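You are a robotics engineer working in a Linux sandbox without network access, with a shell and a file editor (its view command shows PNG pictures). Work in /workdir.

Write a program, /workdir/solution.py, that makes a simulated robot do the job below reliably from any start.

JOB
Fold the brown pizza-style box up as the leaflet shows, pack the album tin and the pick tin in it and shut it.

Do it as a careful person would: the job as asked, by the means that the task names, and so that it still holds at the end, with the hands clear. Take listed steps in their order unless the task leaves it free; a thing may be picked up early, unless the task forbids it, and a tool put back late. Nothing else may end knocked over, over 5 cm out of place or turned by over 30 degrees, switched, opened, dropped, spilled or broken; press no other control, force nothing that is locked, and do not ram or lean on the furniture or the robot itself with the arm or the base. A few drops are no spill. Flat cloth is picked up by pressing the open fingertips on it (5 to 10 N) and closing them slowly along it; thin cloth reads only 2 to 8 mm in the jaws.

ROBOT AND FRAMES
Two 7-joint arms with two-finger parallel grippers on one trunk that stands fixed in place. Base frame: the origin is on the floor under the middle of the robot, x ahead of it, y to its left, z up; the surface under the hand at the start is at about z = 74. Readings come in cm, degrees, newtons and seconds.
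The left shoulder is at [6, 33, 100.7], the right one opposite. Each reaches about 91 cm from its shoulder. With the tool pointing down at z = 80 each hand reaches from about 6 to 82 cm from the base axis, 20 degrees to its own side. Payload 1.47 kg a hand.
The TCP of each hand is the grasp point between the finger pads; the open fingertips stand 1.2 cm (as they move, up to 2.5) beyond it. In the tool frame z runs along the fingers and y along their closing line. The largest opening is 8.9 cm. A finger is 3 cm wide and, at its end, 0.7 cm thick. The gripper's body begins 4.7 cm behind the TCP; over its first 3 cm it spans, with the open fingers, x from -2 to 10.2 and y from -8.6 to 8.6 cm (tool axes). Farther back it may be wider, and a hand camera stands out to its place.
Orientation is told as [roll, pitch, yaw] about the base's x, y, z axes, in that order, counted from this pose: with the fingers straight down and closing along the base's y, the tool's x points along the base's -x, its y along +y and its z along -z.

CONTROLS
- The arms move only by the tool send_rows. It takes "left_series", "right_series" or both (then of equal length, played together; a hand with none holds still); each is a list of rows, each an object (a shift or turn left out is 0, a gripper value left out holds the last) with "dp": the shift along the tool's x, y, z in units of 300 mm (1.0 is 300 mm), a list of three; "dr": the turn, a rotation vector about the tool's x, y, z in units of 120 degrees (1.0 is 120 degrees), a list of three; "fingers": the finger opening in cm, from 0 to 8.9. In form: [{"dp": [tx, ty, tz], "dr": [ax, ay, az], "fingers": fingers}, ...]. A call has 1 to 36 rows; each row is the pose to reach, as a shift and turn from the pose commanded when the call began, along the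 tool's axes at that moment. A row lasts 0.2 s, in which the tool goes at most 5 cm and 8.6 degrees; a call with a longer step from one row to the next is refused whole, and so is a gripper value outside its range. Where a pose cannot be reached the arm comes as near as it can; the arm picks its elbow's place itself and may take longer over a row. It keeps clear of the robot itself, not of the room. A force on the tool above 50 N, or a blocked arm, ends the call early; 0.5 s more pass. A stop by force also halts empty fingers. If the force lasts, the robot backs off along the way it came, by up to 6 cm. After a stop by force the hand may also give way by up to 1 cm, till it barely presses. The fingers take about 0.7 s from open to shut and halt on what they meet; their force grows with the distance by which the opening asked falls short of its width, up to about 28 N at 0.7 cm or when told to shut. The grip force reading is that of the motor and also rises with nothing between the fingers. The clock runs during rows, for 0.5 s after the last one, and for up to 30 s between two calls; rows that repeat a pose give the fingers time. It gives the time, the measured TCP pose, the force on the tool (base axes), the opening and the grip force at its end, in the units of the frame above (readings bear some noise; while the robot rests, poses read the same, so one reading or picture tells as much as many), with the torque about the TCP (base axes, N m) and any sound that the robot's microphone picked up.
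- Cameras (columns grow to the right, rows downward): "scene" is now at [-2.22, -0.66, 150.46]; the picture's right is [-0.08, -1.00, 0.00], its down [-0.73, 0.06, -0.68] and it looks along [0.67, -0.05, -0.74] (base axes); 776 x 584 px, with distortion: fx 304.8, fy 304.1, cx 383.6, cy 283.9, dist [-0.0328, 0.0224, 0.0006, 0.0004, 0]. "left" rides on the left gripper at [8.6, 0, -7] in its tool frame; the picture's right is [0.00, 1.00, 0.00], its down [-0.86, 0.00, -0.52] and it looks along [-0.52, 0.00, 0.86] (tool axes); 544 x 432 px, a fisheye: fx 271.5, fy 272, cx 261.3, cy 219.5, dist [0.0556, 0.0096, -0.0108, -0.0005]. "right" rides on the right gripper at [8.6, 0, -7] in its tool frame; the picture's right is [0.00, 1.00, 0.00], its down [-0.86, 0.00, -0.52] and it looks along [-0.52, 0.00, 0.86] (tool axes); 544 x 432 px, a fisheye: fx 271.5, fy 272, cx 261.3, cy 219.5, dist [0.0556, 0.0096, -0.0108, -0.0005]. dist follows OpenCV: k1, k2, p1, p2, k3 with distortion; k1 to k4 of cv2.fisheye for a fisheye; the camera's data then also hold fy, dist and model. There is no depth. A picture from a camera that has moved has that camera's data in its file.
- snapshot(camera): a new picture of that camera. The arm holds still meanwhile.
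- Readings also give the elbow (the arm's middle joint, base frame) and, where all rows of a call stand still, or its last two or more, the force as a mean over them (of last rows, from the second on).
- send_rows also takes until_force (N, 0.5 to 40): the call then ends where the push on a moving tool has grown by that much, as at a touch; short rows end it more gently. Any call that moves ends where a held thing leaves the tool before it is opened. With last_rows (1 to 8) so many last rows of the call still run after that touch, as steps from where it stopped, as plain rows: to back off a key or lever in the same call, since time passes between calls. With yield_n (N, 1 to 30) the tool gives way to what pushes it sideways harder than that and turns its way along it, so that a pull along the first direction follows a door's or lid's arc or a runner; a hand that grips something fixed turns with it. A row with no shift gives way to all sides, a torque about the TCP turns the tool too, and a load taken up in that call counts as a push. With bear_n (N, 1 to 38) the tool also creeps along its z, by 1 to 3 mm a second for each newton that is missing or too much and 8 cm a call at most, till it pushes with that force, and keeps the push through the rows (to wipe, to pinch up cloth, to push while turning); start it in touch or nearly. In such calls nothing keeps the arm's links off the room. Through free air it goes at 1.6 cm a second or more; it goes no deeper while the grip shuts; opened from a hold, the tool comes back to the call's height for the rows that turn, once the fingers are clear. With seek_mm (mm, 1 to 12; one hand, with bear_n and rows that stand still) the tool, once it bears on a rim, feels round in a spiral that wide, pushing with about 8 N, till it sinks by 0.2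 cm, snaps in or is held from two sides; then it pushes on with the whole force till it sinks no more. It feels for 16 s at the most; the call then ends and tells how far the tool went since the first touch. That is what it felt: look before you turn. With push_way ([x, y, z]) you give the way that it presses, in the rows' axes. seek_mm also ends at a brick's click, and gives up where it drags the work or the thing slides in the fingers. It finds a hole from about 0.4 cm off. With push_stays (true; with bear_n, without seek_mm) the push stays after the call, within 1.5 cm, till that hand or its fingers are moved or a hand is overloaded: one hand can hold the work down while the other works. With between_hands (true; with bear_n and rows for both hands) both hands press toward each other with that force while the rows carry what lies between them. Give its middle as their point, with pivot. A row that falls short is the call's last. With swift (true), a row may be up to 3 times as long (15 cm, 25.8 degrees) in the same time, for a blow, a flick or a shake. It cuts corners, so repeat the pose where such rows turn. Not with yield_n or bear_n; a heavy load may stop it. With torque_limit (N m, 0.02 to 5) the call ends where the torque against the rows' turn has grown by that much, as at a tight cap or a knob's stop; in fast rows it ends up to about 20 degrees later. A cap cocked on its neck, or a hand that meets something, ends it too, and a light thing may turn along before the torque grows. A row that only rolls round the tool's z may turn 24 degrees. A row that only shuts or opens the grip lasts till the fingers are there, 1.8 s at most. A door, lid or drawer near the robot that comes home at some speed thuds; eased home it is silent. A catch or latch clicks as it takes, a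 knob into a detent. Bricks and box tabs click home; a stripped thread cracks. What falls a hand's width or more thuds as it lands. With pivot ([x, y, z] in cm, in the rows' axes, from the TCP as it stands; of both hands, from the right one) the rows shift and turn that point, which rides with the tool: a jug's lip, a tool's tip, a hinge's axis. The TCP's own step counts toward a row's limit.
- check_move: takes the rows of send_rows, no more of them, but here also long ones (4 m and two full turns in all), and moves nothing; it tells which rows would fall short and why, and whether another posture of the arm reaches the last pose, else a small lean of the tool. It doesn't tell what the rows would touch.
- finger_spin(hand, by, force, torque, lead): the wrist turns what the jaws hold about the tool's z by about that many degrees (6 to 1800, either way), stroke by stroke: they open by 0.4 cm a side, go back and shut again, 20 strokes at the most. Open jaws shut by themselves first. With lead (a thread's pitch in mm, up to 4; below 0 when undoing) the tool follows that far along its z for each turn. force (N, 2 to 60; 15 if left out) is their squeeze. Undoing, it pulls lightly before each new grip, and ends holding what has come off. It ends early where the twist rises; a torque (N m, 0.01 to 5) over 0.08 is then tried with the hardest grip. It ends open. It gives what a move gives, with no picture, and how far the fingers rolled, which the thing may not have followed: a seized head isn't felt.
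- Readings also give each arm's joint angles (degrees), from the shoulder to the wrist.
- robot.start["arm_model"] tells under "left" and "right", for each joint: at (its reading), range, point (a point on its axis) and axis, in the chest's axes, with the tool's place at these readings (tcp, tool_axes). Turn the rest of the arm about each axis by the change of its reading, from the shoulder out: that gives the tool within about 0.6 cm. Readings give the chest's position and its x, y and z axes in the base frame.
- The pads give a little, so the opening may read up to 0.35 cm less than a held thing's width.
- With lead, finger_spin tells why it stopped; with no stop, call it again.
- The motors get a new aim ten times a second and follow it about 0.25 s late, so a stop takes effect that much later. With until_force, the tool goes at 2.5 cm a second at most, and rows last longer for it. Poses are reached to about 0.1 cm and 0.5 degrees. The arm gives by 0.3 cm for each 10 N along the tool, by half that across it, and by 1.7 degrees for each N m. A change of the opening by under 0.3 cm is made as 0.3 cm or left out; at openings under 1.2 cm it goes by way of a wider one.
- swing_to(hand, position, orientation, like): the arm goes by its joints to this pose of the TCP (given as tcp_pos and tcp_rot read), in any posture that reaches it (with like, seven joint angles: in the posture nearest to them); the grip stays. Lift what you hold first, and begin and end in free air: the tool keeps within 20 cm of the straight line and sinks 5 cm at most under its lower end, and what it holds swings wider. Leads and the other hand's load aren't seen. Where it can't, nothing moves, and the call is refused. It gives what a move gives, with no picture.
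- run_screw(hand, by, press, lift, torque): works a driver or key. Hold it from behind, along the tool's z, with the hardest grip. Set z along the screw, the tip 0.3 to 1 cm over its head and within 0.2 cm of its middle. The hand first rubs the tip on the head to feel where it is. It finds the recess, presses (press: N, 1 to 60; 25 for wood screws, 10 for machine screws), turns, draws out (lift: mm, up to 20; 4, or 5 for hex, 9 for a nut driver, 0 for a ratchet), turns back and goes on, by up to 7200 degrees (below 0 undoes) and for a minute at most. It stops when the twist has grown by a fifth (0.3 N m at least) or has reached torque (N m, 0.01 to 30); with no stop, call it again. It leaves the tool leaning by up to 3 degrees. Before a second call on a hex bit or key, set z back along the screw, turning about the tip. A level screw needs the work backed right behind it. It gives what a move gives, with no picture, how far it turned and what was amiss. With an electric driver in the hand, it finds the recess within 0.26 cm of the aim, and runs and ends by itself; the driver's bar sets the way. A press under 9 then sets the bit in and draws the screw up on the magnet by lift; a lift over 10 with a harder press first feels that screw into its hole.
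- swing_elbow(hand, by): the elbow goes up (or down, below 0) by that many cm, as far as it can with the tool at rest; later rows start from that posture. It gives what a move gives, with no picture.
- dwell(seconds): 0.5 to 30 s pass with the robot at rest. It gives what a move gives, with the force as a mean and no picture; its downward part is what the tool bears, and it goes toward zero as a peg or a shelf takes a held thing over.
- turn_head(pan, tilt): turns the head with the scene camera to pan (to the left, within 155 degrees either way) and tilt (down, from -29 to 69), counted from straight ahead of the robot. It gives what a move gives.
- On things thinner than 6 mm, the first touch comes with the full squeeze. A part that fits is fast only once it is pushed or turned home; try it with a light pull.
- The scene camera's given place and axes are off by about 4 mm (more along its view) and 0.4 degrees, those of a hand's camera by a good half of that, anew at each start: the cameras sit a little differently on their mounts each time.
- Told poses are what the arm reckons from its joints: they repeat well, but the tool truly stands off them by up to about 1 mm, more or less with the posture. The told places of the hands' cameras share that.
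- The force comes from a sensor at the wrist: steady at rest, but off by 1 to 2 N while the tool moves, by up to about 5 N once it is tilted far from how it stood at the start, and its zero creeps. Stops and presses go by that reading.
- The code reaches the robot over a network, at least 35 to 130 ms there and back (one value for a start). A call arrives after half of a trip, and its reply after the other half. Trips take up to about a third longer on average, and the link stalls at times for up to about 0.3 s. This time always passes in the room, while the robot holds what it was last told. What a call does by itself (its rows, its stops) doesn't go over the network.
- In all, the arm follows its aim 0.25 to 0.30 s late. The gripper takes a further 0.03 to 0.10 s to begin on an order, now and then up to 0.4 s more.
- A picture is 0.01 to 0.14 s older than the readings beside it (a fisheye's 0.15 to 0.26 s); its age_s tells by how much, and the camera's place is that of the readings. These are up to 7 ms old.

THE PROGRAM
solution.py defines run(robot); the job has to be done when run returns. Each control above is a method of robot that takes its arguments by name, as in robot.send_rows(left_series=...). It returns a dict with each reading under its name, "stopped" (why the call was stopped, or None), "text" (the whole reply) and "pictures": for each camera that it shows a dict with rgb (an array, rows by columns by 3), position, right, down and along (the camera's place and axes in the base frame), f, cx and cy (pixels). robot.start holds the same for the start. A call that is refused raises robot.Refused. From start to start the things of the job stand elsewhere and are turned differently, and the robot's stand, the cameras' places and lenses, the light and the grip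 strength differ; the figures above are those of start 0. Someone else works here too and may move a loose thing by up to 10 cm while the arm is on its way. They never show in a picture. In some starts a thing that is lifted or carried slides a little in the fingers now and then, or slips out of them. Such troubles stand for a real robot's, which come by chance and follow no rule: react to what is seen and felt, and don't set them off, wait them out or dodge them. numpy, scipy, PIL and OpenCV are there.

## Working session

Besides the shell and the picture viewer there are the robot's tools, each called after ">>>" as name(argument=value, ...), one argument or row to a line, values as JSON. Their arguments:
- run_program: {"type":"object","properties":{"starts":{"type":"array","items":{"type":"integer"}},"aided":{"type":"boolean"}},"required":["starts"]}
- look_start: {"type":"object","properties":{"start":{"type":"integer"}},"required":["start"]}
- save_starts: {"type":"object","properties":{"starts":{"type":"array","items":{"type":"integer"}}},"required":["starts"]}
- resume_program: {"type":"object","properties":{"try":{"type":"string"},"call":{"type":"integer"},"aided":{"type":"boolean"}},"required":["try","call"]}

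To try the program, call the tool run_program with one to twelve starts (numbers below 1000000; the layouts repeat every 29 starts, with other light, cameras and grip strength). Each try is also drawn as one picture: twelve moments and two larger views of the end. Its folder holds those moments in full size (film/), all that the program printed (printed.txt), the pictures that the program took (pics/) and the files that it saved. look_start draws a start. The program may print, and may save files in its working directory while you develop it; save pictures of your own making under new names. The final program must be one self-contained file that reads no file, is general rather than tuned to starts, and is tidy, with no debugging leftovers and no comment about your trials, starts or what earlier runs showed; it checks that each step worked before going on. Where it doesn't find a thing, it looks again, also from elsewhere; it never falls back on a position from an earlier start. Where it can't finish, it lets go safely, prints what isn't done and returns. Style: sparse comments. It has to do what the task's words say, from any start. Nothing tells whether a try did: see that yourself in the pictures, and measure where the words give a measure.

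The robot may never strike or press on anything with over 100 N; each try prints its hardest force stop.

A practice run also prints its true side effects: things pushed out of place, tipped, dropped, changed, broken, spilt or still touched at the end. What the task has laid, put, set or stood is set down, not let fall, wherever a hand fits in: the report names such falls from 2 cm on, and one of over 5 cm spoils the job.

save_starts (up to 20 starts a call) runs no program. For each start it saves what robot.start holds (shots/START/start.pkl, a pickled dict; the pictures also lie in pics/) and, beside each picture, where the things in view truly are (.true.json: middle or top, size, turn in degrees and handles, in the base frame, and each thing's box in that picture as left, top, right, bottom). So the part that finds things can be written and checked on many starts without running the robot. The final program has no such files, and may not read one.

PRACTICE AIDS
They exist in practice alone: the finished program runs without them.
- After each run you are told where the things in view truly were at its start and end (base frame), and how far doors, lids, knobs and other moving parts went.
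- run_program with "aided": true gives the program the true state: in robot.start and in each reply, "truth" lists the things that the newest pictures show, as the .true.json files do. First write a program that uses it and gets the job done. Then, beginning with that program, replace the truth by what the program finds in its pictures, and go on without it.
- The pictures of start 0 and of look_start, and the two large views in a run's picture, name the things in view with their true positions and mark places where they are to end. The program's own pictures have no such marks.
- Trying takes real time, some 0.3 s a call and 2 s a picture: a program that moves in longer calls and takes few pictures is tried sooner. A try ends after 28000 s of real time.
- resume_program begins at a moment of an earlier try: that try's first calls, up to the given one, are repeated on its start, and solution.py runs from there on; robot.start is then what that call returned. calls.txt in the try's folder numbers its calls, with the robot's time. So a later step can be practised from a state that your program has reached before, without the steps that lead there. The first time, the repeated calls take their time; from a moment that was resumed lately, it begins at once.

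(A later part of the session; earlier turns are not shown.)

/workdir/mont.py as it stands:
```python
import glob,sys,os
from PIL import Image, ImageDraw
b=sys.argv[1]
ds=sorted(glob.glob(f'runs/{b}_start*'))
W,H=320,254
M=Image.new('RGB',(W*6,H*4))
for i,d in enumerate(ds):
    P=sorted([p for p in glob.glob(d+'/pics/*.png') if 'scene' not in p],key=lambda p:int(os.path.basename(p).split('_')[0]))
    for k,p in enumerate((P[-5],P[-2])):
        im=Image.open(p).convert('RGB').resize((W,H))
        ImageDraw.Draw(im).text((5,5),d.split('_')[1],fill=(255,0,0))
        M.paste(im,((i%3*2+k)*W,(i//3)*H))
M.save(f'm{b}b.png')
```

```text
truly, parts that move: brown pizza-style box inner wall turns from 90 (shut) to 0 (open) degrees: 0 at the start, 0 to 110 on the way, 89.5 at the end; brown pizza-style box wall top turns from 90 (shut) to 0 (open) degrees: 0 at the start, 0 to 112.3 on the way, 89.7 at the end; brown pizza-style box front wall turns from 90 (shut) to 0 (open) degrees: -0 at the start, -0 to 90.5 on the way, 89.5 at the end; brown pizza-style box left front ear turns from 90 (shut) to 0 (open) degrees: -0 at the start, -2.7 to 147.3 on the way, 89.6 at the end; brown pizza-style box right front ear turns from 90 (shut) to 0 (open) degrees: -0 at the start, -2.9 to 142.4 on the way, 89.6 at the end; brown pizza-style box left lid wing turns from 90 (shut) to 0 (open) degrees: 0 at the start, 0 to 161.6 on the way, 93.9 at the end; brown pizza-style box left back ear turns from 90 (shut) to 0 (open) degrees: 0 at the start, -2.7 to 163.2 on the way, 89.5 at the end; brown pizza-style box left side turns from 90 (shut) to 0 (open) degrees: -0 at the start, -0 to 135.8 on the way, 90.1 at the end
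The box is folded, packed and shut.

start 872: the program ran to its end; ended at 740 s after 419 calls; force stops 0; side effects: none; picture: runs/068_start872/film.png
truly, at the start (base frame, cm): brown pizza-style box middle [60.5, -24.9, 74.1], turned -180.0 degrees; album tin middle [81.2, -17.8, 74.9], turned 1.0 degrees; brown pizza-style box inside top [60.5, -25.0, 74.3], turned -180.0 degrees; pick tin middle [82.3, -29.4, 74.8], turned -151.0 degrees; brown pizza-style box right front ear middle [48.6, -14.7, 74.1], turned to -0.0 degrees (shut 90.0, open 0.0); brown pizza-style box inner wall middle [60.4, -8.6, 74.1], turned to -0.0 degrees (shut 90.0, open 0.0); brown pizza-style box wall top middle [60.4, -11.6, 74.1], turned to -0.0 degrees (shut 90.0, open 0.0); brown pizza-style box front wall middle [60.4, -14.5, 74.1], turned to -0.0 degrees (shut 90.0, open 0.0); brown pizza-style box right back ear middle [48.8, -35.2, 74.1], turned to 0.0 degrees (shut 90.0, open 0.0); brown pizza-style box right side middle [48.7, -25.0, 74.1], turned to 0.0 degrees (shut 90.0, open 0.0); brown pizza-style box right lid wing middle [49.9, -45.4, 74.1], turned to 0.0 degrees (shut 90.0, open 0.0); brown pizza-style box back wall middle [60.6, -35.2, 74.1], turned to -0.0 degrees (shut 90.0, open 0.0); brown pizza-style box left front ear middle [72.2, -14.5, 74.1], turned to -0.0 degrees (shut 90.0, open 0.0); mallet stick middle [75.8, 17.6, 75.9], turned -90.0 degrees; brown pizza-style box lid middle [60.6, -45.0, 74.1], turned to 0.0 degrees (shut 90.0, open 0.0); mallet stick middle [75.8, 22.5, 75.9], turned -90.0 degrees
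truly, at the end (base frame, cm): brown pizza-style box middle [50.6, 0.4, 74.1], turned -180.0 degrees; brown pizza-style box wall top middle [50.5, 7.7, 79.5], turned to 89.6 degrees (shut 90.0, open 0.0); brown pizza-style box front wall middle [50.5, 8.0, 76.8], turned to 89.5 degrees (shut 90.0, open 0.0); brown pizza-style box lid flap middle [50.5, 6.9, 77.0], turned to 86.7 degrees (shut 90.0, open 0.0); brown pizza-style box inner wall middle [50.5, 7.3, 76.8], turned to 89.6 degrees (shut 90.0, open 0.0); brown pizza-style box lid middle [50.6, -0.3, 79.4], turned to 93.1 degrees (shut 90.0, open 0.0); brown pizza-style box left front ear middle [56.7, 7.7, 76.8], turned to 89.6 degrees (shut 90.0, open 0.0); brown pizza-style box left lid wing middle [59.1, 0.0, 77.3], turned to 94.7 degrees (shut 90.0, open 0.0); brown pizza-style box right lid wing middle [42.0, -0.1, 77.3], turned to 94.2 degrees (shut 90.0, open 0.0); brown pizza-style box back wall middle [50.6, -7.4, 76.8], turned to 87.7 degrees (shut 90.0, open 0.0); brown pizza-style box left side middle [59.7, 0.4, 76.8], turned to 90.4 degrees (shut 90.0, open 0.0); brown pizza-style box right side middle [41.5, 0.3, 76.8], turned to 91.1 degrees (shut 90.0, open 0.0); brown pizza-style box left back ear middle [56.8, -7.0, 76.8], turned to 89.5 degrees (shut 90.0, open 0.0); mallet stick middle [75.8, 17.6, 75.9], turned -90.0 degrees; mallet head middle [64.3, 32.5, 75.1], turned 90.0 degrees; mallet stick middle [75.8, 22.5, 75.9], turned -90.0 degrees
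truly, parts that move: brown pizza-style box right front ear turns from 90 (shut) to 0 (open) degrees: -0 at the start, -3.5 to 143.3 on the way, 89.6 at the end; brown pizza-style box inner wall turns from 90 (shut) to 0 (open) degrees: -0 at the start, -0 to 109.5 on the way, 89.6 at the end; brown pizza-style box wall top turns from 90 (shut) to 0 (open) degrees: -0 at the start, -0 to 111.4 on the way, 89.6 at the end; brown pizza-style box front wall turns from 90 (shut) to 0 (open) degrees: -0 at the start, -0 to 90.5 on the way, 89.5 at the end; brown pizza-style box right back ear turns from 90 (shut) to 0 (open) degrees: 0 at the start, -3.5 to 160 on the way, 89.5 at the end; brown pizza-style box right side turns from 90 (shut) to 0 (open) degrees: 0 at the start, 0 to 136.3 on the way, 91.1 at the end; brown pizza-style box right lid wing turns from 90 (shut) to 0 (open) degrees: 0 at the start, 0 to 161.3 on the way, 94.2 at the end; brown pizza-style box back wall turns from 90 (shut) to 0 (open) degrees: -0 at the start, -0.2 to 90.6 on the way, 87.7 at the end
The box is folded, packed and shut.
```

```bash
cd /workdir; python3 mont.py 068; cmp solution.py final.py && cmp solution.py runs/068_start872/solution.py && echo "solution.py is the tested file"; grep -n -E "open\(|pickle|truth|peek|TODO|import " solution.py; grep -n "#" solution.py; python3 -m pyflakes solution.py 2>&1 | head; cat runs/06[78]*/printed.txt | sort | uniq -c
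```

```text
solution.py is the tested file
2:from collections import namedtuple
4:import cv2
5:import numpy as np
6:from scipy.spatial.transform import Rotation
216:        # A row that is out of reach ends the call for both hands.
304:        pieces = [p for p in pieces if not (p[0][1] > 18.6 and 2.5 < abs(p[0][0]) < 7)]  # the tabs
784:        # The card lags behind the fingers. It is drawn nearer first, away from the things behind it.
python3.13: No module named pyflakes
     15 The box is folded, packed and shut.
```

View /workdir/m068b.png

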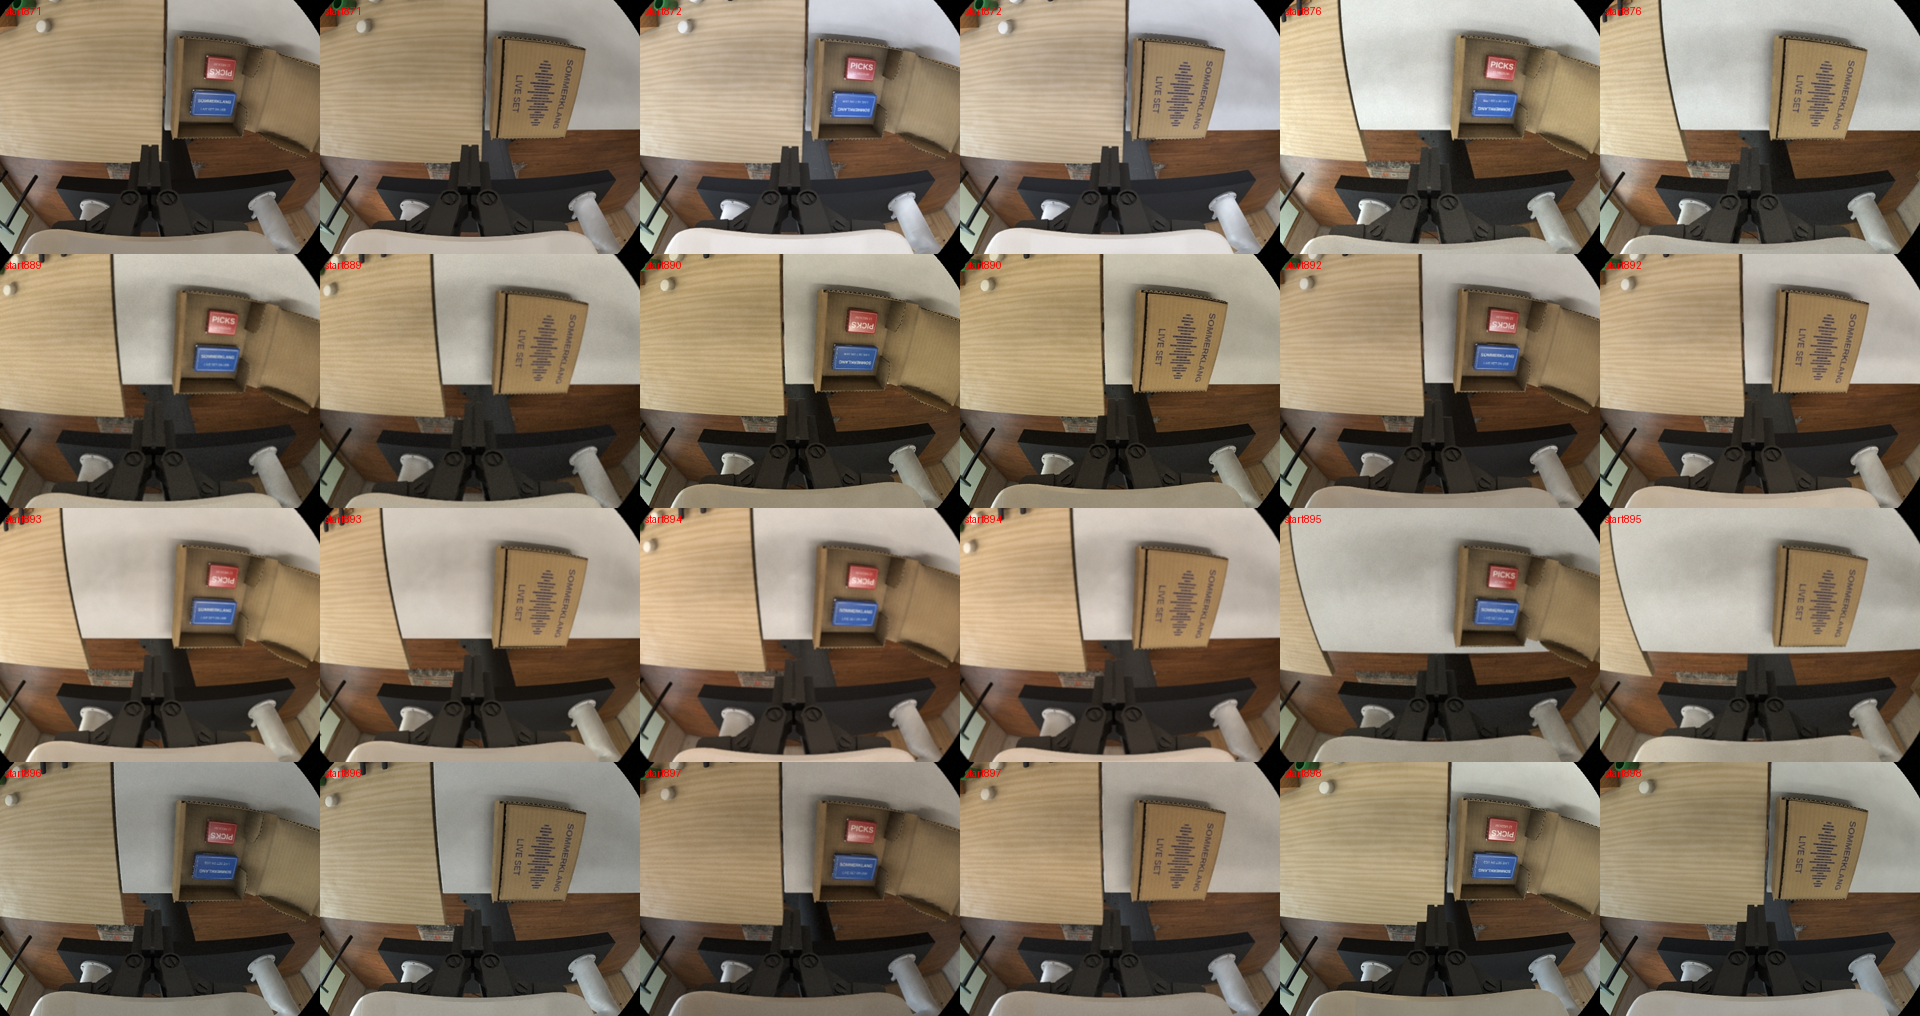

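>>> run_program(
  starts=[29000,29003,29005,29007,29008,29009,29010,29012,29014,29015,29018,29021],
)

```text
start 29000: the program ran to its end; ended at 699 s after 399 calls; force stops 0; side effects: none; picture: runs/069_start29000/film.png
truly, at the start (base frame, cm): brown pizza-style box middle [61.2, -7.5, 74.1], turned -179.0 degrees; album tin middle [82.6, 0.3, 74.9], turned -102.0 degrees; brown pizza-style box inside top [61.2, -7.6, 74.3], turned -179.0 degrees; pick tin middle [81.2, -20.4, 74.8], turned 120.0 degrees; brown pizza-style box right front ear middle [49.2, 2.6, 74.1], turned to -0.0 degrees (shut 90.0, open 0.0); brown pizza-style box inner wall middle [61.0, 8.8, 74.1], turned to -0.0 degrees (shut 90.0, open 0.0); brown pizza-style box wall top middle [61.0, 5.8, 74.1], turned to -0.0 degrees (shut 90.0, open 0.0); brown pizza-style box front wall middle [61.0, 2.9, 74.1], turned to -0.0 degrees (shut 90.0, open 0.0); brown pizza-style box right back ear middle [49.5, -17.9, 74.1], turned to 0.0 degrees (shut 90.0, open 0.0); brown pizza-style box right side middle [49.3, -7.6, 74.1], turned to -0.0 degrees (shut 90.0, open 0.0); brown pizza-style box right lid wing middle [50.7, -28.1, 74.1], turned to 0.0 degrees (shut 90.0, open 0.0); brown pizza-style box lid middle [61.4, -27.6, 74.1], turned to 0.0 degrees (shut 90.0, open 0.0); brown pizza-style box back wall middle [61.3, -17.8, 74.1], turned to -0.0 degrees (shut 90.0, open 0.0); brown pizza-style box left front ear middle [72.8, 2.9, 74.1], turned to -0.0 degrees (shut 90.0, open 0.0); brown pizza-style box lid flap middle [61.5, -36.9, 74.1], turned to 0.0 degrees (shut 90.0, open 0.0); mallet stick middle [75.8, 27.6, 75.9], turned -90.0 degrees
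truly, at the end (base frame, cm): brown pizza-style box middle [50.5, 0.2, 74.1], turned -180.0 degrees; brown pizza-style box wall top middle [50.5, 7.5, 79.5], turned to 89.7 degrees (shut 90.0, open 0.0); brown pizza-style box lid flap middle [50.5, 6.7, 77.2], turned to 87.2 degrees (shut 90.0, open 0.0); brown pizza-style box front wall middle [50.5, 7.9, 76.8], turned to 89.5 degrees (shut 90.0, open 0.0); brown pizza-style box inner wall middle [50.5, 7.1, 76.8], turned to 89.6 degrees (shut 90.0, open 0.0); brown pizza-style box lid middle [50.5, -0.5, 79.4], turned to 92.5 degrees (shut 90.0, open 0.0); brown pizza-style box left front ear middle [56.7, 7.6, 76.7], turned to 89.6 degrees (shut 90.0, open 0.0); brown pizza-style box left lid wing middle [59.2, -0.2, 77.4], turned to 92.0 degrees (shut 90.0, open 0.0); brown pizza-style box right lid wing middle [42.0, -0.3, 77.4], turned to 93.7 degrees (shut 90.0, open 0.0); brown pizza-style box back wall middle [50.6, -7.6, 76.8], turned to 87.6 degrees (shut 90.0, open 0.0); brown pizza-style box left side middle [59.6, 0.2, 76.8], turned to 91.0 degrees (shut 90.0, open 0.0); brown pizza-style box right side middle [41.4, 0.1, 76.8], turned to 91.1 degrees (shut 90.0, open 0.0); brown pizza-style box left back ear middle [56.7, -7.1, 76.7], turned to 89.7 degrees (shut 90.0, open 0.0); mallet stick middle [75.8, 27.6, 75.9], turned -90.0 degrees; mallet stick middle [75.8, 32.5, 75.9], turned -90.0 degrees; stick rest middle [75.8, 30.0, 75.0], turned -90.0 degrees
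truly, parts that move: brown pizza-style box right front ear turns from 90 (shut) to 0 (open) degrees: -0 at the start, -2.5 to 143.3 on the way, 89.6 at the end; brown pizza-style box inner wall turns from 90 (shut) to 0 (open) degrees: -0 at the start, -0 to 110.7 on the way, 89.6 at the end; brown pizza-style box wall top turns from 90 (shut) to 0 (open) degrees: -0 at the start, -0 to 111.6 on the way, 89.7 at the end; brown pizza-style box front wall turns from 90 (shut) to 0 (open) degrees: -0 at the start, -0 to 90.5 on the way, 89.5 at the end; brown pizza-style box right back ear turns from 90 (shut) to 0 (open) degrees: 0 at the start, -2.5 to 158.8 on the way, 89.5 at the end; brown pizza-style box right side turns from 90 (shut) to 0 (open) degrees: -0 at the start, -0 to 135.7 on the way, 91.1 at the end; brown pizza-style box right lid wing turns from 90 (shut) to 0 (open) degrees: 0 at the start, 0 to 160.7 on the way, 93.7 at the end; brown pizza-style box lid turns from 90 (shut) to 0 (open) degrees: 0 at the start, -0.1 to 92.5 on the way, 92.5 at the end
The box is folded, packed and shut.

start 29003: the program ran to its end; ended at 749 s after 423 calls; force stops 0; side effects: none; picture: runs/069_start29003/film.png
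truly, at the start (base frame, cm): brown pizza-style box middle [61.3, 4.5, 74.1], turned 175.0 degrees; album tin middle [81.9, 6.1, 74.9], turned 75.0 degrees; brown pizza-style box inside top [61.3, 4.3, 74.3], turned 175.0 degrees; pick tin middle [81.7, -4.9, 74.8], turned 71.0 degrees; brown pizza-style box right lid wing middle [48.9, -15.0, 74.1], turned to 0.0 degrees (shut 90.0, open 0.0); brown pizza-style box lid flap middle [58.9, -24.9, 74.1], turned to 0.0 degrees (shut 90.0, open 0.0); brown pizza-style box lid middle [59.7, -15.5, 74.1], turned to 0.0 degrees (shut 90.0, open 0.0); brown pizza-style box right back ear middle [48.7, -4.7, 74.1], turned to 0.0 degrees (shut 90.0, open 0.0); brown pizza-style box right front ear middle [50.4, 15.7, 74.1], turned to -0.0 degrees (shut 90.0, open 0.0); brown pizza-style box back wall middle [60.5, -5.8, 74.1], turned to -0.0 degrees (shut 90.0, open 0.0); brown pizza-style box left lid wing middle [70.3, -16.7, 74.1], turned to 0.0 degrees (shut 90.0, open 0.0); brown pizza-style box right side middle [49.5, 5.5, 74.1], turned to 0.0 degrees (shut 90.0, open 0.0); brown pizza-style box inner wall middle [62.6, 20.7, 74.1], turned to -0.0 degrees (shut 90.0, open 0.0); brown pizza-style box wall top middle [62.4, 17.8, 74.1], turned to -0.0 degrees (shut 90.0, open 0.0); brown pizza-style box front wall middle [62.1, 14.8, 74.1], turned to -0.0 degrees (shut 90.0, open 0.0); brown pizza-style box left back ear middle [72.2, -6.7, 74.1], turned to 0.0 degrees (shut 90.0, open 0.0)
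truly, at the end (base frame, cm): brown pizza-style box middle [50.7, 0.5, 74.1], turned -180.0 degrees; brown pizza-style box wall top middle [50.7, 7.8, 79.4], turned to 90.7 degrees (shut 90.0, open 0.0); brown pizza-style box front wall middle [50.7, 8.2, 76.8], turned to 89.5 degrees (shut 90.0, open 0.0); brown pizza-style box lid flap middle [50.7, 7.0, 77.0], turned to 86.6 degrees (shut 90.0, open 0.0); brown pizza-style box inner wall middle [50.7, 7.4, 76.8], turned to 88.6 degrees (shut 90.0, open 0.0); brown pizza-style box lid middle [50.7, -0.2, 79.3], turned to 93.1 degrees (shut 90.0, open 0.0); brown pizza-style box left front ear middle [56.9, 7.8, 76.8], turned to 89.6 degrees (shut 90.0, open 0.0); brown pizza-style box right lid wing middle [42.1, 0.1, 77.3], turned to 92.6 degrees (shut 90.0, open 0.0); brown pizza-style box left lid wing middle [59.3, 0.1, 77.3], turned to 93.5 degrees (shut 90.0, open 0.0); brown pizza-style box right side middle [41.6, 0.5, 76.8], turned to 90.5 degrees (shut 90.0, open 0.0); brown pizza-style box left side middle [59.8, 0.5, 76.8], turned to 90.3 degrees (shut 90.0, open 0.0); brown pizza-style box back wall middle [50.7, -7.3, 76.8], turned to 87.7 degrees (shut 90.0, open 0.0); brown pizza-style box left back ear middle [56.9, -6.9, 76.8], turned to 89.5 degrees (shut 90.0, open 0.0); mallet stick middle [75.8, 27.6, 75.9], turned -90.0 degrees; mallet stick middle [75.8, 32.5, 75.9], turned -90.0 degrees; stick rest middle [75.8, 30.0, 75.0], turned -90.0 degrees
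truly, parts that move: brown pizza-style box right lid wing turns from 90 (shut) to 0 (open) degrees: 0 at the start, 0 to 158.9 on the way, 92.6 at the end; brown pizza-style box lid flap turns from 90 (shut) to 0 (open) degrees: 0 at the start, 0 to 102.8 on the way, 86.6 at the end; brown pizza-style box lid turns from 90 (shut) to 0 (open) degrees: 0 at the start, -0.2 to 93.1 on the way, 93.1 at the end; brown pizza-style box right back ear turns from 90 (shut) to 0 (open) degrees: 0 at the start, -5 to 159.4 on the way, 89.5 at the end; brown pizza-style box right front ear turns from 90 (shut) to 0 (open) degrees: -0 at the start, -5.1 to 140.3 on the way, 89.6 at the end; brown pizza-style box back wall turns from 90 (shut) to 0 (open) degrees: -0 at the start, -1.2 to 90.6 on the way, 87.7 at the end; brown pizza-style box left lid wing turns from 90 (shut) to 0 (open) degrees: 0 at the start, 0 to 160.6 on the way, 93.5 at the end; brown pizza-style box right side turns from 90 (shut) to 0 (open) degrees: 0 at the start, 0 to 137.1 on the way, 90.5 at the end
The box is folded, packed and shut.

start 29005: the program ran to its end; ended at 693 s after 395 calls; force stops 0; side effects: none; picture: runs/069_start29005/film.png
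truly, at the start (base frame, cm): brown pizza-style box middle [59.0, 8.6, 74.1], turned 162.0 degrees; album tin middle [83.8, 16.9, 74.9], turned 34.0 degrees; brown pizza-style box inside top [58.9, 8.5, 74.3], turned 162.0 degrees; pick tin middle [72.0, -16.8, 74.8], turned -112.0 degrees; brown pizza-style box right front ear middle [51.0, 22.1, 74.1], turned to 0.0 degrees (shut 90.0, open 0.0); brown pizza-style box right side middle [47.8, 12.4, 74.1], turned to 0.0 degrees (shut 90.0, open 0.0); brown pizza-style box front wall middle [62.2, 18.5, 74.1], turned to -0.0 degrees (shut 90.0, open 0.0); brown pizza-style box wall top middle [63.2, 21.3, 74.1], turned to -0.0 degrees (shut 90.0, open 0.0); brown pizza-style box inner wall middle [64.1, 24.1, 74.1], turned to 0.0 degrees (shut 90.0, open 0.0); yellow t-shirt middle [67.5, -65.8, 76.6], its own corners (two of the hem, then the upper outer ends) [[62.0, -68.1, 74.6], [64.6, -63.4, 74.2], [68.4, -69.1, 74.1], [67.4, -51.2, 74.7]], the middle of its top edge [71.5, -61.9, 74.2], 20% lying open; brown pizza-style box right back ear middle [44.6, 2.6, 74.1], turned to 0.0 degrees (shut 90.0, open 0.0); brown pizza-style box back wall middle [55.8, -1.2, 74.1], turned to -0.0 degrees (shut 90.0, open 0.0); mallet stick middle [75.8, 32.6, 75.9], turned -90.0 degrees; mallet head middle [64.3, 47.5, 75.1], turned 90.0 degrees; brown pizza-style box left front ear middle [73.4, 14.7, 74.1], turned to -0.0 degrees (shut 90.0, open 0.0); mallet stick middle [75.8, 37.5, 75.9], turned -90.0 degrees
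truly, at the end (base frame, cm): brown pizza-style box middle [50.4, 0.3, 74.1], turned -180.0 degrees; brown pizza-style box wall top middle [50.4, 7.7, 79.5], turned to 90.4 degrees (shut 90.0, open 0.0); brown pizza-style box lid flap middle [50.4, 6.9, 77.1], turned to 86.7 degrees (shut 90.0, open 0.0); brown pizza-style box front wall middle [50.4, 8.0, 76.8], turned to 89.5 degrees (shut 90.0, open 0.0); brown pizza-style box inner wall middle [50.4, 7.3, 76.8], turned to 88.8 degrees (shut 90.0, open 0.0); brown pizza-style box lid middle [50.4, -0.4, 79.4], turned to 93.0 degrees (shut 90.0, open 0.0); brown pizza-style box left front ear middle [56.6, 7.7, 76.8], turned to 89.6 degrees (shut 90.0, open 0.0); brown pizza-style box left lid wing middle [59.0, -0.1, 77.3], turned to 93.3 degrees (shut 90.0, open 0.0); brown pizza-style box right lid wing middle [41.9, -0.1, 77.3], turned to 94.3 degrees (shut 90.0, open 0.0); brown pizza-style box back wall middle [50.4, -7.4, 76.8], turned to 87.7 degrees (shut 90.0, open 0.0); brown pizza-style box left side middle [59.6, 0.3, 76.8], turned to 90.4 degrees (shut 90.0, open 0.0); brown pizza-style box right side middle [41.3, 0.3, 76.8], turned to 91.1 degrees (shut 90.0, open 0.0); brown pizza-style box left back ear middle [56.6, -7.0, 76.8], turned to 89.5 degrees (shut 90.0, open 0.0); mallet stick middle [75.8, 32.6, 75.9], turned -90.0 degrees; mallet stick middle [75.8, 37.5, 75.9], turned -90.0 degrees; stick rest middle [75.8, 35.0, 75.0], turned -90.0 degrees
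truly, parts that move: brown pizza-style box right front ear turns from 90 (shut) to 0 (open) degrees: 0 at the start, -3.5 to 142.3 on the way, 89.6 at the end; brown pizza-style box right side turns from 90 (shut) to 0 (open) degrees: 0 at the start, 0 to 136.3 on the way, 91.1 at the end; brown pizza-style box front wall turns from 90 (shut) to 0 (open) degrees: -0 at the start, -0 to 90.5 on the way, 89.5 at the end; brown pizza-style box wall top turns from 90 (shut) to 0 (open) degrees: -0 at the start, -0 to 110.4 on the way, 90.4 at the end; brown pizza-style box inner wall turns from 90 (shut) to 0 (open) degrees: 0 at the start, 0 to 109.7 on the way, 88.8 at the end; brown pizza-style box right back ear turns from 90 (shut) to 0 (open) degrees: 0 at the start, -3.5 to 159.6 on the way, 89.5 at the end; brown pizza-style box back wall turns from 90 (shut) to 0 (open) degrees: -0 at the start, -0.3 to 90.6 on the way, 87.7 at the end; brown pizza-style box left front ear turns from 90 (shut) to 0 (open) degrees: -0 at the start, -3 to 148.1 on the way, 89.6 at the end
The box is folded, packed and shut.

start 29007: the program ran to its end; ended at 766 s after 452 calls; force stops 0; side effects: none; picture: runs/069_start29007/film.png
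truly, at the start (base frame, cm): brown pizza-style box middle [62.6, -21.5, 74.1], turned 176.0 degrees; album tin middle [76.5, 1.9, 74.9], turned -112.0 degrees; brown pizza-style box inside top [62.6, -21.7, 74.3], turned 176.0 degrees; pick tin middle [82.4, -25.9, 74.8], turned -25.0 degrees; brown pizza-style box right back ear middle [50.1, -30.9, 74.1], turned to 0.0 degrees (shut 90.0, open 0.0); brown pizza-style box right lid wing middle [50.4, -41.1, 74.1], turned to 0.0 degrees (shut 90.0, open 0.0); brown pizza-style box right side middle [50.8, -20.7, 74.1], turned to -0.0 degrees (shut 90.0, open 0.0); brown pizza-style box back wall middle [61.8, -31.8, 74.1], turned to -0.0 degrees (shut 90.0, open 0.0); brown pizza-style box lid middle [61.1, -41.6, 74.1], turned to 0.0 degrees (shut 90.0, open 0.0); brown pizza-style box lid flap middle [60.4, -50.9, 74.1], turned to 0.0 degrees (shut 90.0, open 0.0); brown pizza-style box right front ear middle [51.6, -10.4, 74.1], turned to -0.0 degrees (shut 90.0, open 0.0); brown pizza-style box left lid wing middle [71.8, -42.7, 74.1], turned to 0.0 degrees (shut 90.0, open 0.0); brown pizza-style box left back ear middle [73.6, -32.6, 74.1], turned to 0.0 degrees (shut 90.0, open 0.0); brown pizza-style box inner wall middle [63.8, -5.3, 74.1], turned to -0.0 degrees (shut 90.0, open 0.0); brown pizza-style box front wall middle [63.4, -11.2, 74.1], turned to -0.0 degrees (shut 90.0, open 0.0); brown pizza-style box wall top middle [63.6, -8.2, 74.1], turned to -0.0 degrees (shut 90.0, open 0.0)
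truly, at the end (base frame, cm): brown pizza-style box middle [50.7, 0.6, 74.1], turned 180.0 degrees; brown pizza-style box wall top middle [50.7, 7.9, 79.5], turned to 89.9 degrees (shut 90.0, open 0.0); brown pizza-style box lid flap middle [50.7, 7.1, 77.2], turned to 87.4 degrees (shut 90.0, open 0.0); brown pizza-style box front wall middle [50.7, 8.3, 76.8], turned to 89.5 degrees (shut 90.0, open 0.0); brown pizza-style box inner wall middle [50.7, 7.5, 76.8], turned to 89.3 degrees (shut 90.0, open 0.0); brown pizza-style box lid middle [50.7, -0.1, 79.4], turned to 92.4 degrees (shut 90.0, open 0.0); brown pizza-style box left front ear middle [56.9, 7.9, 76.8], turned to 89.6 degrees (shut 90.0, open 0.0); brown pizza-style box right lid wing middle [42.1, 0.2, 77.4], turned to 93.1 degrees (shut 90.0, open 0.0); brown pizza-style box left lid wing middle [59.3, 0.2, 77.4], turned to 92.6 degrees (shut 90.0, open 0.0); brown pizza-style box right side middle [41.6, 0.6, 76.8], turned to 91.1 degrees (shut 90.0, open 0.0); brown pizza-style box left side middle [59.8, 0.5, 76.8], turned to 90.2 degrees (shut 90.0, open 0.0); brown pizza-style box back wall middle [50.6, -7.2, 76.8], turned to 87.6 degrees (shut 90.0, open 0.0); brown pizza-style box left back ear middle [56.9, -6.8, 76.8], turned to 89.5 degrees (shut 90.0, open 0.0); mallet stick middle [75.8, 22.6, 75.9], turned -90.0 degrees; mallet stick middle [75.8, 27.5, 75.9], turned -90.0 degrees; mallet head middle [64.3, 37.5, 75.1], turned 90.0 degrees
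truly, parts that move: brown pizza-style box right back ear turns from 90 (shut) to 0 (open) degrees: 0 at the start, -4.4 to 161.2 on the way, 89.5 at the end; brown pizza-style box right lid wing turns from 90 (shut) to 0 (open) degrees: 0 at the start, 0 to 159.8 on the way, 93.1 at the end; brown pizza-style box right side turns from 90 (shut) to 0 (open) degrees: -0 at the start, -0 to 136.8 on the way, 91.1 at the end; brown pizza-style box back wall turns from 90 (shut) to 0 (open) degrees: -0 at the start, -0.2 to 90.6 on the way, 87.6 at the end; brown pizza-style box lid turns from 90 (shut) to 0 (open) degrees: 0 at the start, -0.2 to 92.4 on the way, 92.4 at the end; brown pizza-style box lid flap turns from 90 (shut) to 0 (open) degrees: 0 at the start, 0 to 108.7 on the way, 87.4 at the end; brown pizza-style box right front ear turns from 90 (shut) to 0 (open) degrees: -0 at the start, -4.4 to 143 on the way, 89.6 at the end; brown pizza-style box left lid wing turns from 90 (shut) to 0 (open) degrees: 0 at the start, 0 to 159 on the way, 92.6 at the end
the pick tin slipped out of the fingers; looking again
The box is folded, packed and shut.

start 29008: the program ran to its end; ended at 745 s after 423 calls; force stops 0; side effects: none; picture: runs/069_start29008/film.png
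truly, at the start (base frame, cm): brown pizza-style box middle [54.1, -2.6, 74.1], turned -15.0 degrees; album tin middle [81.5, 11.6, 74.9], turned -82.0 degrees; brown pizza-style box inside top [54.2, -2.4, 74.3], turned -15.0 degrees; pick tin middle [80.9, -15.5, 74.8], turned 15.0 degrees; brown pizza-style box left front ear middle [40.1, -9.5, 74.1], turned to -0.0 degrees (shut 90.0, open 0.0); brown pizza-style box inner wall middle [50.0, -18.3, 74.1], turned to 0.0 degrees (shut 90.0, open 0.0); brown pizza-style box wall top middle [50.7, -15.4, 74.1], turned to -0.0 degrees (shut 90.0, open 0.0); brown pizza-style box front wall middle [51.5, -12.6, 74.1], turned to -0.0 degrees (shut 90.0, open 0.0); brown pizza-style box left back ear middle [45.3, 10.4, 74.1], turned to 0.0 degrees (shut 90.0, open 0.0); brown pizza-style box left lid wing middle [49.0, 19.9, 74.1], turned to 0.0 degrees (shut 90.0, open 0.0); brown pizza-style box left side middle [42.7, 0.4, 74.1], turned to -0.0 degrees (shut 90.0, open 0.0); brown pizza-style box back wall middle [56.8, 7.4, 74.1], turned to 0.0 degrees (shut 90.0, open 0.0); brown pizza-style box lid middle [59.3, 16.9, 74.1], turned to 0.0 degrees (shut 90.0, open 0.0); brown pizza-style box right front ear middle [62.9, -15.5, 74.1], turned to -0.0 degrees (shut 90.0, open 0.0); brown pizza-style box right side middle [65.6, -5.6, 74.1], turned to 0.0 degrees (shut 90.0, open 0.0); brown pizza-style box lid flap middle [61.7, 25.9, 74.1], turned to -0.0 degrees (shut 90.0, open 0.0)
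truly, at the end (base frame, cm): brown pizza-style box middle [51.0, 0.4, 74.1], turned -180.0 degrees; brown pizza-style box wall top middle [51.0, 7.8, 79.5], turned to 90.4 degrees (shut 90.0, open 0.0); brown pizza-style box lid flap middle [51.0, 7.0, 77.1], turned to 86.8 degrees (shut 90.0, open 0.0); brown pizza-style box front wall middle [51.0, 8.1, 76.8], turned to 89.5 degrees (shut 90.0, open 0.0); brown pizza-style box inner wall middle [51.0, 7.4, 76.8], turned to 88.8 degrees (shut 90.0, open 0.0); brown pizza-style box lid middle [51.0, -0.3, 79.4], turned to 93.0 degrees (shut 90.0, open 0.0); brown pizza-style box left front ear middle [57.2, 7.8, 76.8], turned to 89.6 degrees (shut 90.0, open 0.0); brown pizza-style box left lid wing middle [59.6, 0.1, 77.3], turned to 92.7 degrees (shut 90.0, open 0.0); brown pizza-style box right lid wing middle [42.4, 0.0, 77.3], turned to 93.3 degrees (shut 90.0, open 0.0); brown pizza-style box left side middle [60.1, 0.5, 76.8], turned to 90.3 degrees (shut 90.0, open 0.0); brown pizza-style box back wall middle [51.0, -7.3, 76.8], turned to 87.7 degrees (shut 90.0, open 0.0); brown pizza-style box right side middle [41.9, 0.4, 76.8], turned to 91.1 degrees (shut 90.0, open 0.0); brown pizza-style box left back ear middle [57.2, -6.9, 76.8], turned to 89.5 degrees (shut 90.0, open 0.0); mallet stick middle [75.8, 32.6, 75.9], turned -90.0 degrees; mallet stick middle [75.8, 37.5, 75.9], turned -90.0 degrees; stick rest middle [75.8, 35.0, 75.0], turned -90.0 degrees
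truly, parts that move: brown pizza-style box left front ear turns from 90 (shut) to 0 (open) degrees: -0 at the start, -1.7 to 145.3 on the way, 89.6 at the end; brown pizza-style box inner wall turns from 90 (shut) to 0 (open) degrees: 0 at the start, 0 to 110.1 on the way, 88.8 at the end; brown pizza-style box wall top turns from 90 (shut) to 0 (open) degrees: -0 at the start, -0 to 113 on the way, 90.4 at the end; brown pizza-style box front wall turns from 90 (shut) to 0 (open) degrees: -0 at the start, -0 to 90.5 on the way, 89.5 at the end; brown pizza-style box left back ear turns from 90 (shut) to 0 (open) degrees: 0 at the start, -1.7 to 163.8 on the way, 89.5 at the end; brown pizza-style box left lid wing turns from 90 (shut) to 0 (open) degrees: 0 at the start, 0 to 159 on the way, 92.7 at the end; brown pizza-style box left side turns from 90 (shut) to 0 (open) degrees: -0 at the start, -0 to 135.2 on the way, 90.3 at the end; brown pizza-style box back wall turns from 90 (shut) to 0 (open) degrees: 0 at the start, -0.3 to 90.6 on the way, 87.7 at the end
The box is folded, packed and shut.

start 29009: the program ran to its end; ended at 687 s after 396 calls; force stops 0; side effects: none; picture: runs/069_start29009/film.png
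truly, at the start (base frame, cm): brown pizza-style box middle [61.8, -2.5, 74.1], turned -179.0 degrees; album tin middle [82.2, 7.0, 74.9], turned -105.0 degrees; brown pizza-style box inside top [61.8, -2.6, 74.3], turned -179.0 degrees; pick tin middle [81.8, -6.2, 74.8], turned -146.0 degrees; brown pizza-style box right back ear middle [50.1, -12.8, 74.1], turned to 0.0 degrees (shut 90.0, open 0.0); brown pizza-style box right lid wing middle [51.3, -23.0, 74.1], turned to 0.0 degrees (shut 90.0, open 0.0); brown pizza-style box right side middle [50.0, -2.6, 74.1], turned to 0.0 degrees (shut 90.0, open 0.0); brown pizza-style box lid middle [62.0, -22.6, 74.1], turned to 0.0 degrees (shut 90.0, open 0.0); brown pizza-style box back wall middle [61.9, -12.8, 74.1], turned to -0.0 degrees (shut 90.0, open 0.0); brown pizza-style box right front ear middle [49.9, 7.7, 74.1], turned to -0.0 degrees (shut 90.0, open 0.0); brown pizza-style box lid flap middle [62.1, -31.9, 74.1], turned to 0.0 degrees (shut 90.0, open 0.0); brown pizza-style box inner wall middle [61.7, 13.8, 74.1], turned to -0.0 degrees (shut 90.0, open 0.0); brown pizza-style box wall top middle [61.7, 10.8, 74.1], turned to -0.0 degrees (shut 90.0, open 0.0); brown pizza-style box front wall middle [61.7, 7.9, 74.1], turned to -0.0 degrees (shut 90.0, open 0.0); brown pizza-style box left lid wing middle [72.7, -22.8, 74.1], turned to 0.0 degrees (shut 90.0, open 0.0); brown pizza-style box left back ear middle [73.7, -12.6, 74.1], turned to 0.0 degrees (shut 90.0, open 0.0)
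truly, at the end (base frame, cm): brown pizza-style box middle [51.1, 0.3, 74.1], turned -180.0 degrees; brown pizza-style box wall top middle [51.0, 7.7, 79.4], turned to 90.9 degrees (shut 90.0, open 0.0); brown pizza-style box lid flap middle [51.0, 6.8, 77.4], turned to 88.0 degrees (shut 90.0, open 0.0); brown pizza-style box front wall middle [51.0, 8.0, 76.8], turned to 89.5 degrees (shut 90.0, open 0.0); brown pizza-style box inner wall middle [51.0, 7.3, 76.8], turned to 88.3 degrees (shut 90.0, open 0.0); brown pizza-style box lid middle [51.1, -0.4, 79.5], turned to 91.6 degrees (shut 90.0, open 0.0); brown pizza-style box left front ear middle [57.3, 7.7, 76.8], turned to 89.6 degrees (shut 90.0, open 0.0); brown pizza-style box right lid wing middle [42.5, -0.1, 77.5], turned to 93.0 degrees (shut 90.0, open 0.0); brown pizza-style box left lid wing middle [59.7, 0.0, 77.5], turned to 91.9 degrees (shut 90.0, open 0.0); brown pizza-style box back wall middle [51.1, -7.5, 76.8], turned to 87.6 degrees (shut 90.0, open 0.0); brown pizza-style box right side middle [42.0, 0.3, 76.8], turned to 91.1 degrees (shut 90.0, open 0.0); brown pizza-style box left side middle [60.2, 0.4, 76.8], turned to 89.9 degrees (shut 90.0, open 0.0); brown pizza-style box left back ear middle [57.3, -7.0, 76.8], turned to 89.5 degrees (shut 90.0, open 0.0); mallet stick middle [75.8, 27.6, 75.9], turned -90.0 degrees; mallet stick middle [75.8, 32.5, 75.9], turned -90.0 degrees; stick rest middle [75.8, 30.0, 75.0], turned -90.0 degrees
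truly, parts that move: brown pizza-style box right back ear turns from 90 (shut) to 0 (open) degrees: 0 at the start, -0.8 to 158 on the way, 89.5 at the end; brown pizza-style box right lid wing turns from 90 (shut) to 0 (open) degrees: 0 at the start, 0 to 159.5 on the way, 93 at the end; brown pizza-style box right side turns from 90 (shut) to 0 (open) degrees: 0 at the start, 0 to 134.7 on the way, 91.1 at the end; brown pizza-style box lid turns from 90 (shut) to 0 (open) degrees: 0 at the start, -0.1 to 91.6 on the way, 91.6 at the end; brown pizza-style box back wall turns from 90 (shut) to 0 (open) degrees: -0 at the start, -0.2 to 90.5 on the way, 87.6 at the end; brown pizza-style box right front ear turns from 90 (shut) to 0 (open) degrees: -0 at the start, -0.8 to 140.4 on the way, 89.6 at the end; brown pizza-style box lid flap turns from 90 (shut) to 0 (open) degrees: 0 at the start, 0 to 115.6 on the way, 88 at the end; brown pizza-style box inner wall turns from 90 (shut) to 0 (open) degrees: -0 at the start, -0 to 109.3 on the way, 88.3 at the end
The box is folded, packed and shut.

start 29010: the program ran to its end; ended at 711 s after 410 calls; force stops 0; side effects: none; picture: runs/069_start29010/film.png
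truly, at the start (base frame, cm): brown pizza-style box middle [61.1, 16.5, 74.1], turned -168.0 degrees; album tin middle [82.0, 14.4, 74.9], turned -86.0 degrees; brown pizza-style box inside top [61.1, 16.3, 74.3], turned -168.0 degrees; pick tin middle [84.4, 2.9, 74.8], turned -90.0 degrees; brown pizza-style box right front ear middle [47.4, 24.0, 74.1], turned to -0.0 degrees (shut 90.0, open 0.0); brown pizza-style box right side middle [49.6, 14.0, 74.1], turned to -0.0 degrees (shut 90.0, open 0.0); brown pizza-style box wall top middle [58.3, 29.5, 74.1], turned to -0.0 degrees (shut 90.0, open 0.0); brown pizza-style box inner wall middle [57.6, 32.4, 74.1], turned to -0.0 degrees (shut 90.0, open 0.0); brown pizza-style box front wall middle [58.9, 26.6, 74.1], turned to -0.0 degrees (shut 90.0, open 0.0); brown pizza-style box right back ear middle [51.8, 3.9, 74.1], turned to 0.0 degrees (shut 90.0, open 0.0); brown pizza-style box right lid wing middle [55.0, -5.8, 74.1], turned to 0.0 degrees (shut 90.0, open 0.0); brown pizza-style box left front ear middle [70.4, 29.0, 74.1], turned to -0.0 degrees (shut 90.0, open 0.0); brown pizza-style box back wall middle [63.3, 6.4, 74.1], turned to -0.0 degrees (shut 90.0, open 0.0); brown pizza-style box left side middle [72.6, 19.0, 74.1], turned to 0.0 degrees (shut 90.0, open 0.0); mallet stick middle [75.8, 37.6, 75.9], turned -90.0 degrees; mallet head middle [64.3, 52.5, 75.1], turned 90.0 degrees
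truly, at the end (base frame, cm): brown pizza-style box middle [50.5, 0.3, 74.1], turned 180.0 degrees; brown pizza-style box wall top middle [50.5, 7.6, 79.5], turned to 89.4 degrees (shut 90.0, open 0.0); brown pizza-style box lid flap middle [50.5, 6.8, 77.3], turned to 87.4 degrees (shut 90.0, open 0.0); brown pizza-style box front wall middle [50.5, 8.0, 76.8], turned to 89.5 degrees (shut 90.0, open 0.0); brown pizza-style box inner wall middle [50.5, 7.3, 76.8], turned to 89.8 degrees (shut 90.0, open 0.0); brown pizza-style box lid middle [50.5, -0.4, 79.5], turned to 92.3 degrees (shut 90.0, open 0.0); brown pizza-style box left front ear middle [56.7, 7.6, 76.8], turned to 89.6 degrees (shut 90.0, open 0.0); brown pizza-style box right lid wing middle [41.9, -0.1, 77.4], turned to 93.9 degrees (shut 90.0, open 0.0); brown pizza-style box left lid wing middle [59.1, -0.1, 77.4], turned to 92.3 degrees (shut 90.0, open 0.0); brown pizza-style box back wall middle [50.5, -7.5, 76.8], turned to 87.6 degrees (shut 90.0, open 0.0); brown pizza-style box left side middle [59.6, 0.2, 76.8], turned to 90.8 degrees (shut 90.0, open 0.0); brown pizza-style box right side middle [41.4, 0.3, 76.8], turned to 91.1 degrees (shut 90.0, open 0.0); brown pizza-style box left back ear middle [56.6, -7.1, 76.8], turned to 89.5 degrees (shut 90.0, open 0.0); mallet stick middle [75.8, 37.6, 75.9], turned -90.0 degrees; mallet stick middle [75.8, 42.4, 75.9], turned -90.0 degrees; stick rest middle [75.8, 40.0, 75.0], turned -90.0 degrees
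truly, parts that move: brown pizza-style box right front ear turns from 90 (shut) to 0 (open) degrees: -0 at the start, -1.9 to 141 on the way, 89.6 at the end; brown pizza-style box right side turns from 90 (shut) to 0 (open) degrees: -0 at the start, -0 to 135.3 on the way, 91.1 at the end; brown pizza-style box wall top turns from 90 (shut) to 0 (open) degrees: -0 at the start, -0 to 110.2 on the way, 89.4 at the end; brown pizza-style box inner wall turns from 90 (shut) to 0 (open) degrees: -0 at the start, -0 to 111.2 on the way, 89.8 at the end; brown pizza-style box front wall turns from 90 (shut) to 0 (open) degrees: -0 at the start, -0 to 90.5 on the way, 89.5 at the end; brown pizza-style box right back ear turns from 90 (shut) to 0 (open) degrees: 0 at the start, -1.8 to 158.6 on the way, 89.5 at the end; brown pizza-style box right lid wing turns from 90 (shut) to 0 (open) degrees: 0 at the start, 0 to 161.3 on the way, 93.9 at the end; brown pizza-style box left front ear turns from 90 (shut) to 0 (open) degrees: -0 at the start, -3.6 to 148.3 on the way, 89.6 at the end
The box is folded, packed and shut.

start 29012: the program ran to its end; ended at 713 s after 407 calls; force stops 0; side effects: none; picture: runs/069_start29012/film.png
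truly, at the start (base frame, cm): brown pizza-style box middle [61.2, 1.5, 74.1], turned -178.0 degrees; album tin middle [82.2, 2.8, 74.9], turned 105.0 degrees; brown pizza-style box inside top [61.2, 1.3, 74.3], turned -178.0 degrees; pick tin middle [82.9, -19.0, 74.8], turned 115.0 degrees; brown pizza-style box right front ear middle [49.1, 11.4, 74.1], turned to -0.0 degrees (shut 90.0, open 0.0); brown pizza-style box inner wall middle [60.7, 17.7, 74.1], turned to 0.0 degrees (shut 90.0, open 0.0); brown pizza-style box wall top middle [60.8, 14.8, 74.1], turned to -0.0 degrees (shut 90.0, open 0.0); brown pizza-style box front wall middle [60.9, 11.8, 74.1], turned to -0.0 degrees (shut 90.0, open 0.0); brown pizza-style box right side middle [49.4, 1.1, 74.1], turned to 0.0 degrees (shut 90.0, open 0.0); brown pizza-style box left front ear middle [72.7, 12.0, 74.1], turned to -0.0 degrees (shut 90.0, open 0.0); mallet stick middle [75.8, 27.6, 75.9], turned -90.0 degrees; brown pizza-style box right lid wing middle [51.0, -19.3, 74.1], turned to 0.0 degrees (shut 90.0, open 0.0); mallet stick middle [75.8, 32.5, 75.9], turned -90.0 degrees; brown pizza-style box right back ear middle [49.7, -9.1, 74.1], turned to 0.0 degrees (shut 90.0, open 0.0); mallet head middle [64.3, 42.5, 75.1], turned 90.0 degrees; mallet head middle [69.8, 39.5, 75.1], turned 90.0 degrees
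truly, at the end (base frame, cm): brown pizza-style box middle [50.7, 0.3, 74.1], turned 180.0 degrees; brown pizza-style box wall top middle [50.7, 7.6, 79.5], turned to 88.3 degrees (shut 90.0, open 0.0); brown pizza-style box lid flap middle [50.7, 6.8, 77.3], turned to 87.5 degrees (shut 90.0, open 0.0); brown pizza-style box front wall middle [50.7, 8.0, 76.8], turned to 89.5 degrees (shut 90.0, open 0.0); brown pizza-style box inner wall middle [50.7, 7.3, 76.9], turned to 90.9 degrees (shut 90.0, open 0.0); brown pizza-style box lid middle [50.7, -0.4, 79.5], turned to 92.2 degrees (shut 90.0, open 0.0); brown pizza-style box left front ear middle [56.9, 7.6, 76.8], turned to 89.6 degrees (shut 90.0, open 0.0); brown pizza-style box right lid wing middle [42.1, 0.0, 77.5], turned to 92.8 degrees (shut 90.0, open 0.0); brown pizza-style box left lid wing middle [59.2, -0.1, 77.5], turned to 94.3 degrees (shut 90.0, open 0.0); brown pizza-style box back wall middle [50.6, -7.5, 76.8], turned to 87.6 degrees (shut 90.0, open 0.0); brown pizza-style box right side middle [41.6, 0.4, 76.8], turned to 91.1 degrees (shut 90.0, open 0.0); brown pizza-style box left side middle [59.8, 0.2, 76.8], turned to 90.7 degrees (shut 90.0, open 0.0); brown pizza-style box left back ear middle [56.8, -7.1, 76.8], turned to 89.5 degrees (shut 90.0, open 0.0); mallet stick middle [75.8, 27.6, 75.9], turned -90.0 degrees; mallet stick middle [75.8, 32.5, 75.9], turned -90.0 degrees; stick rest middle [75.8, 30.0, 75.0], turned -90.0 degrees
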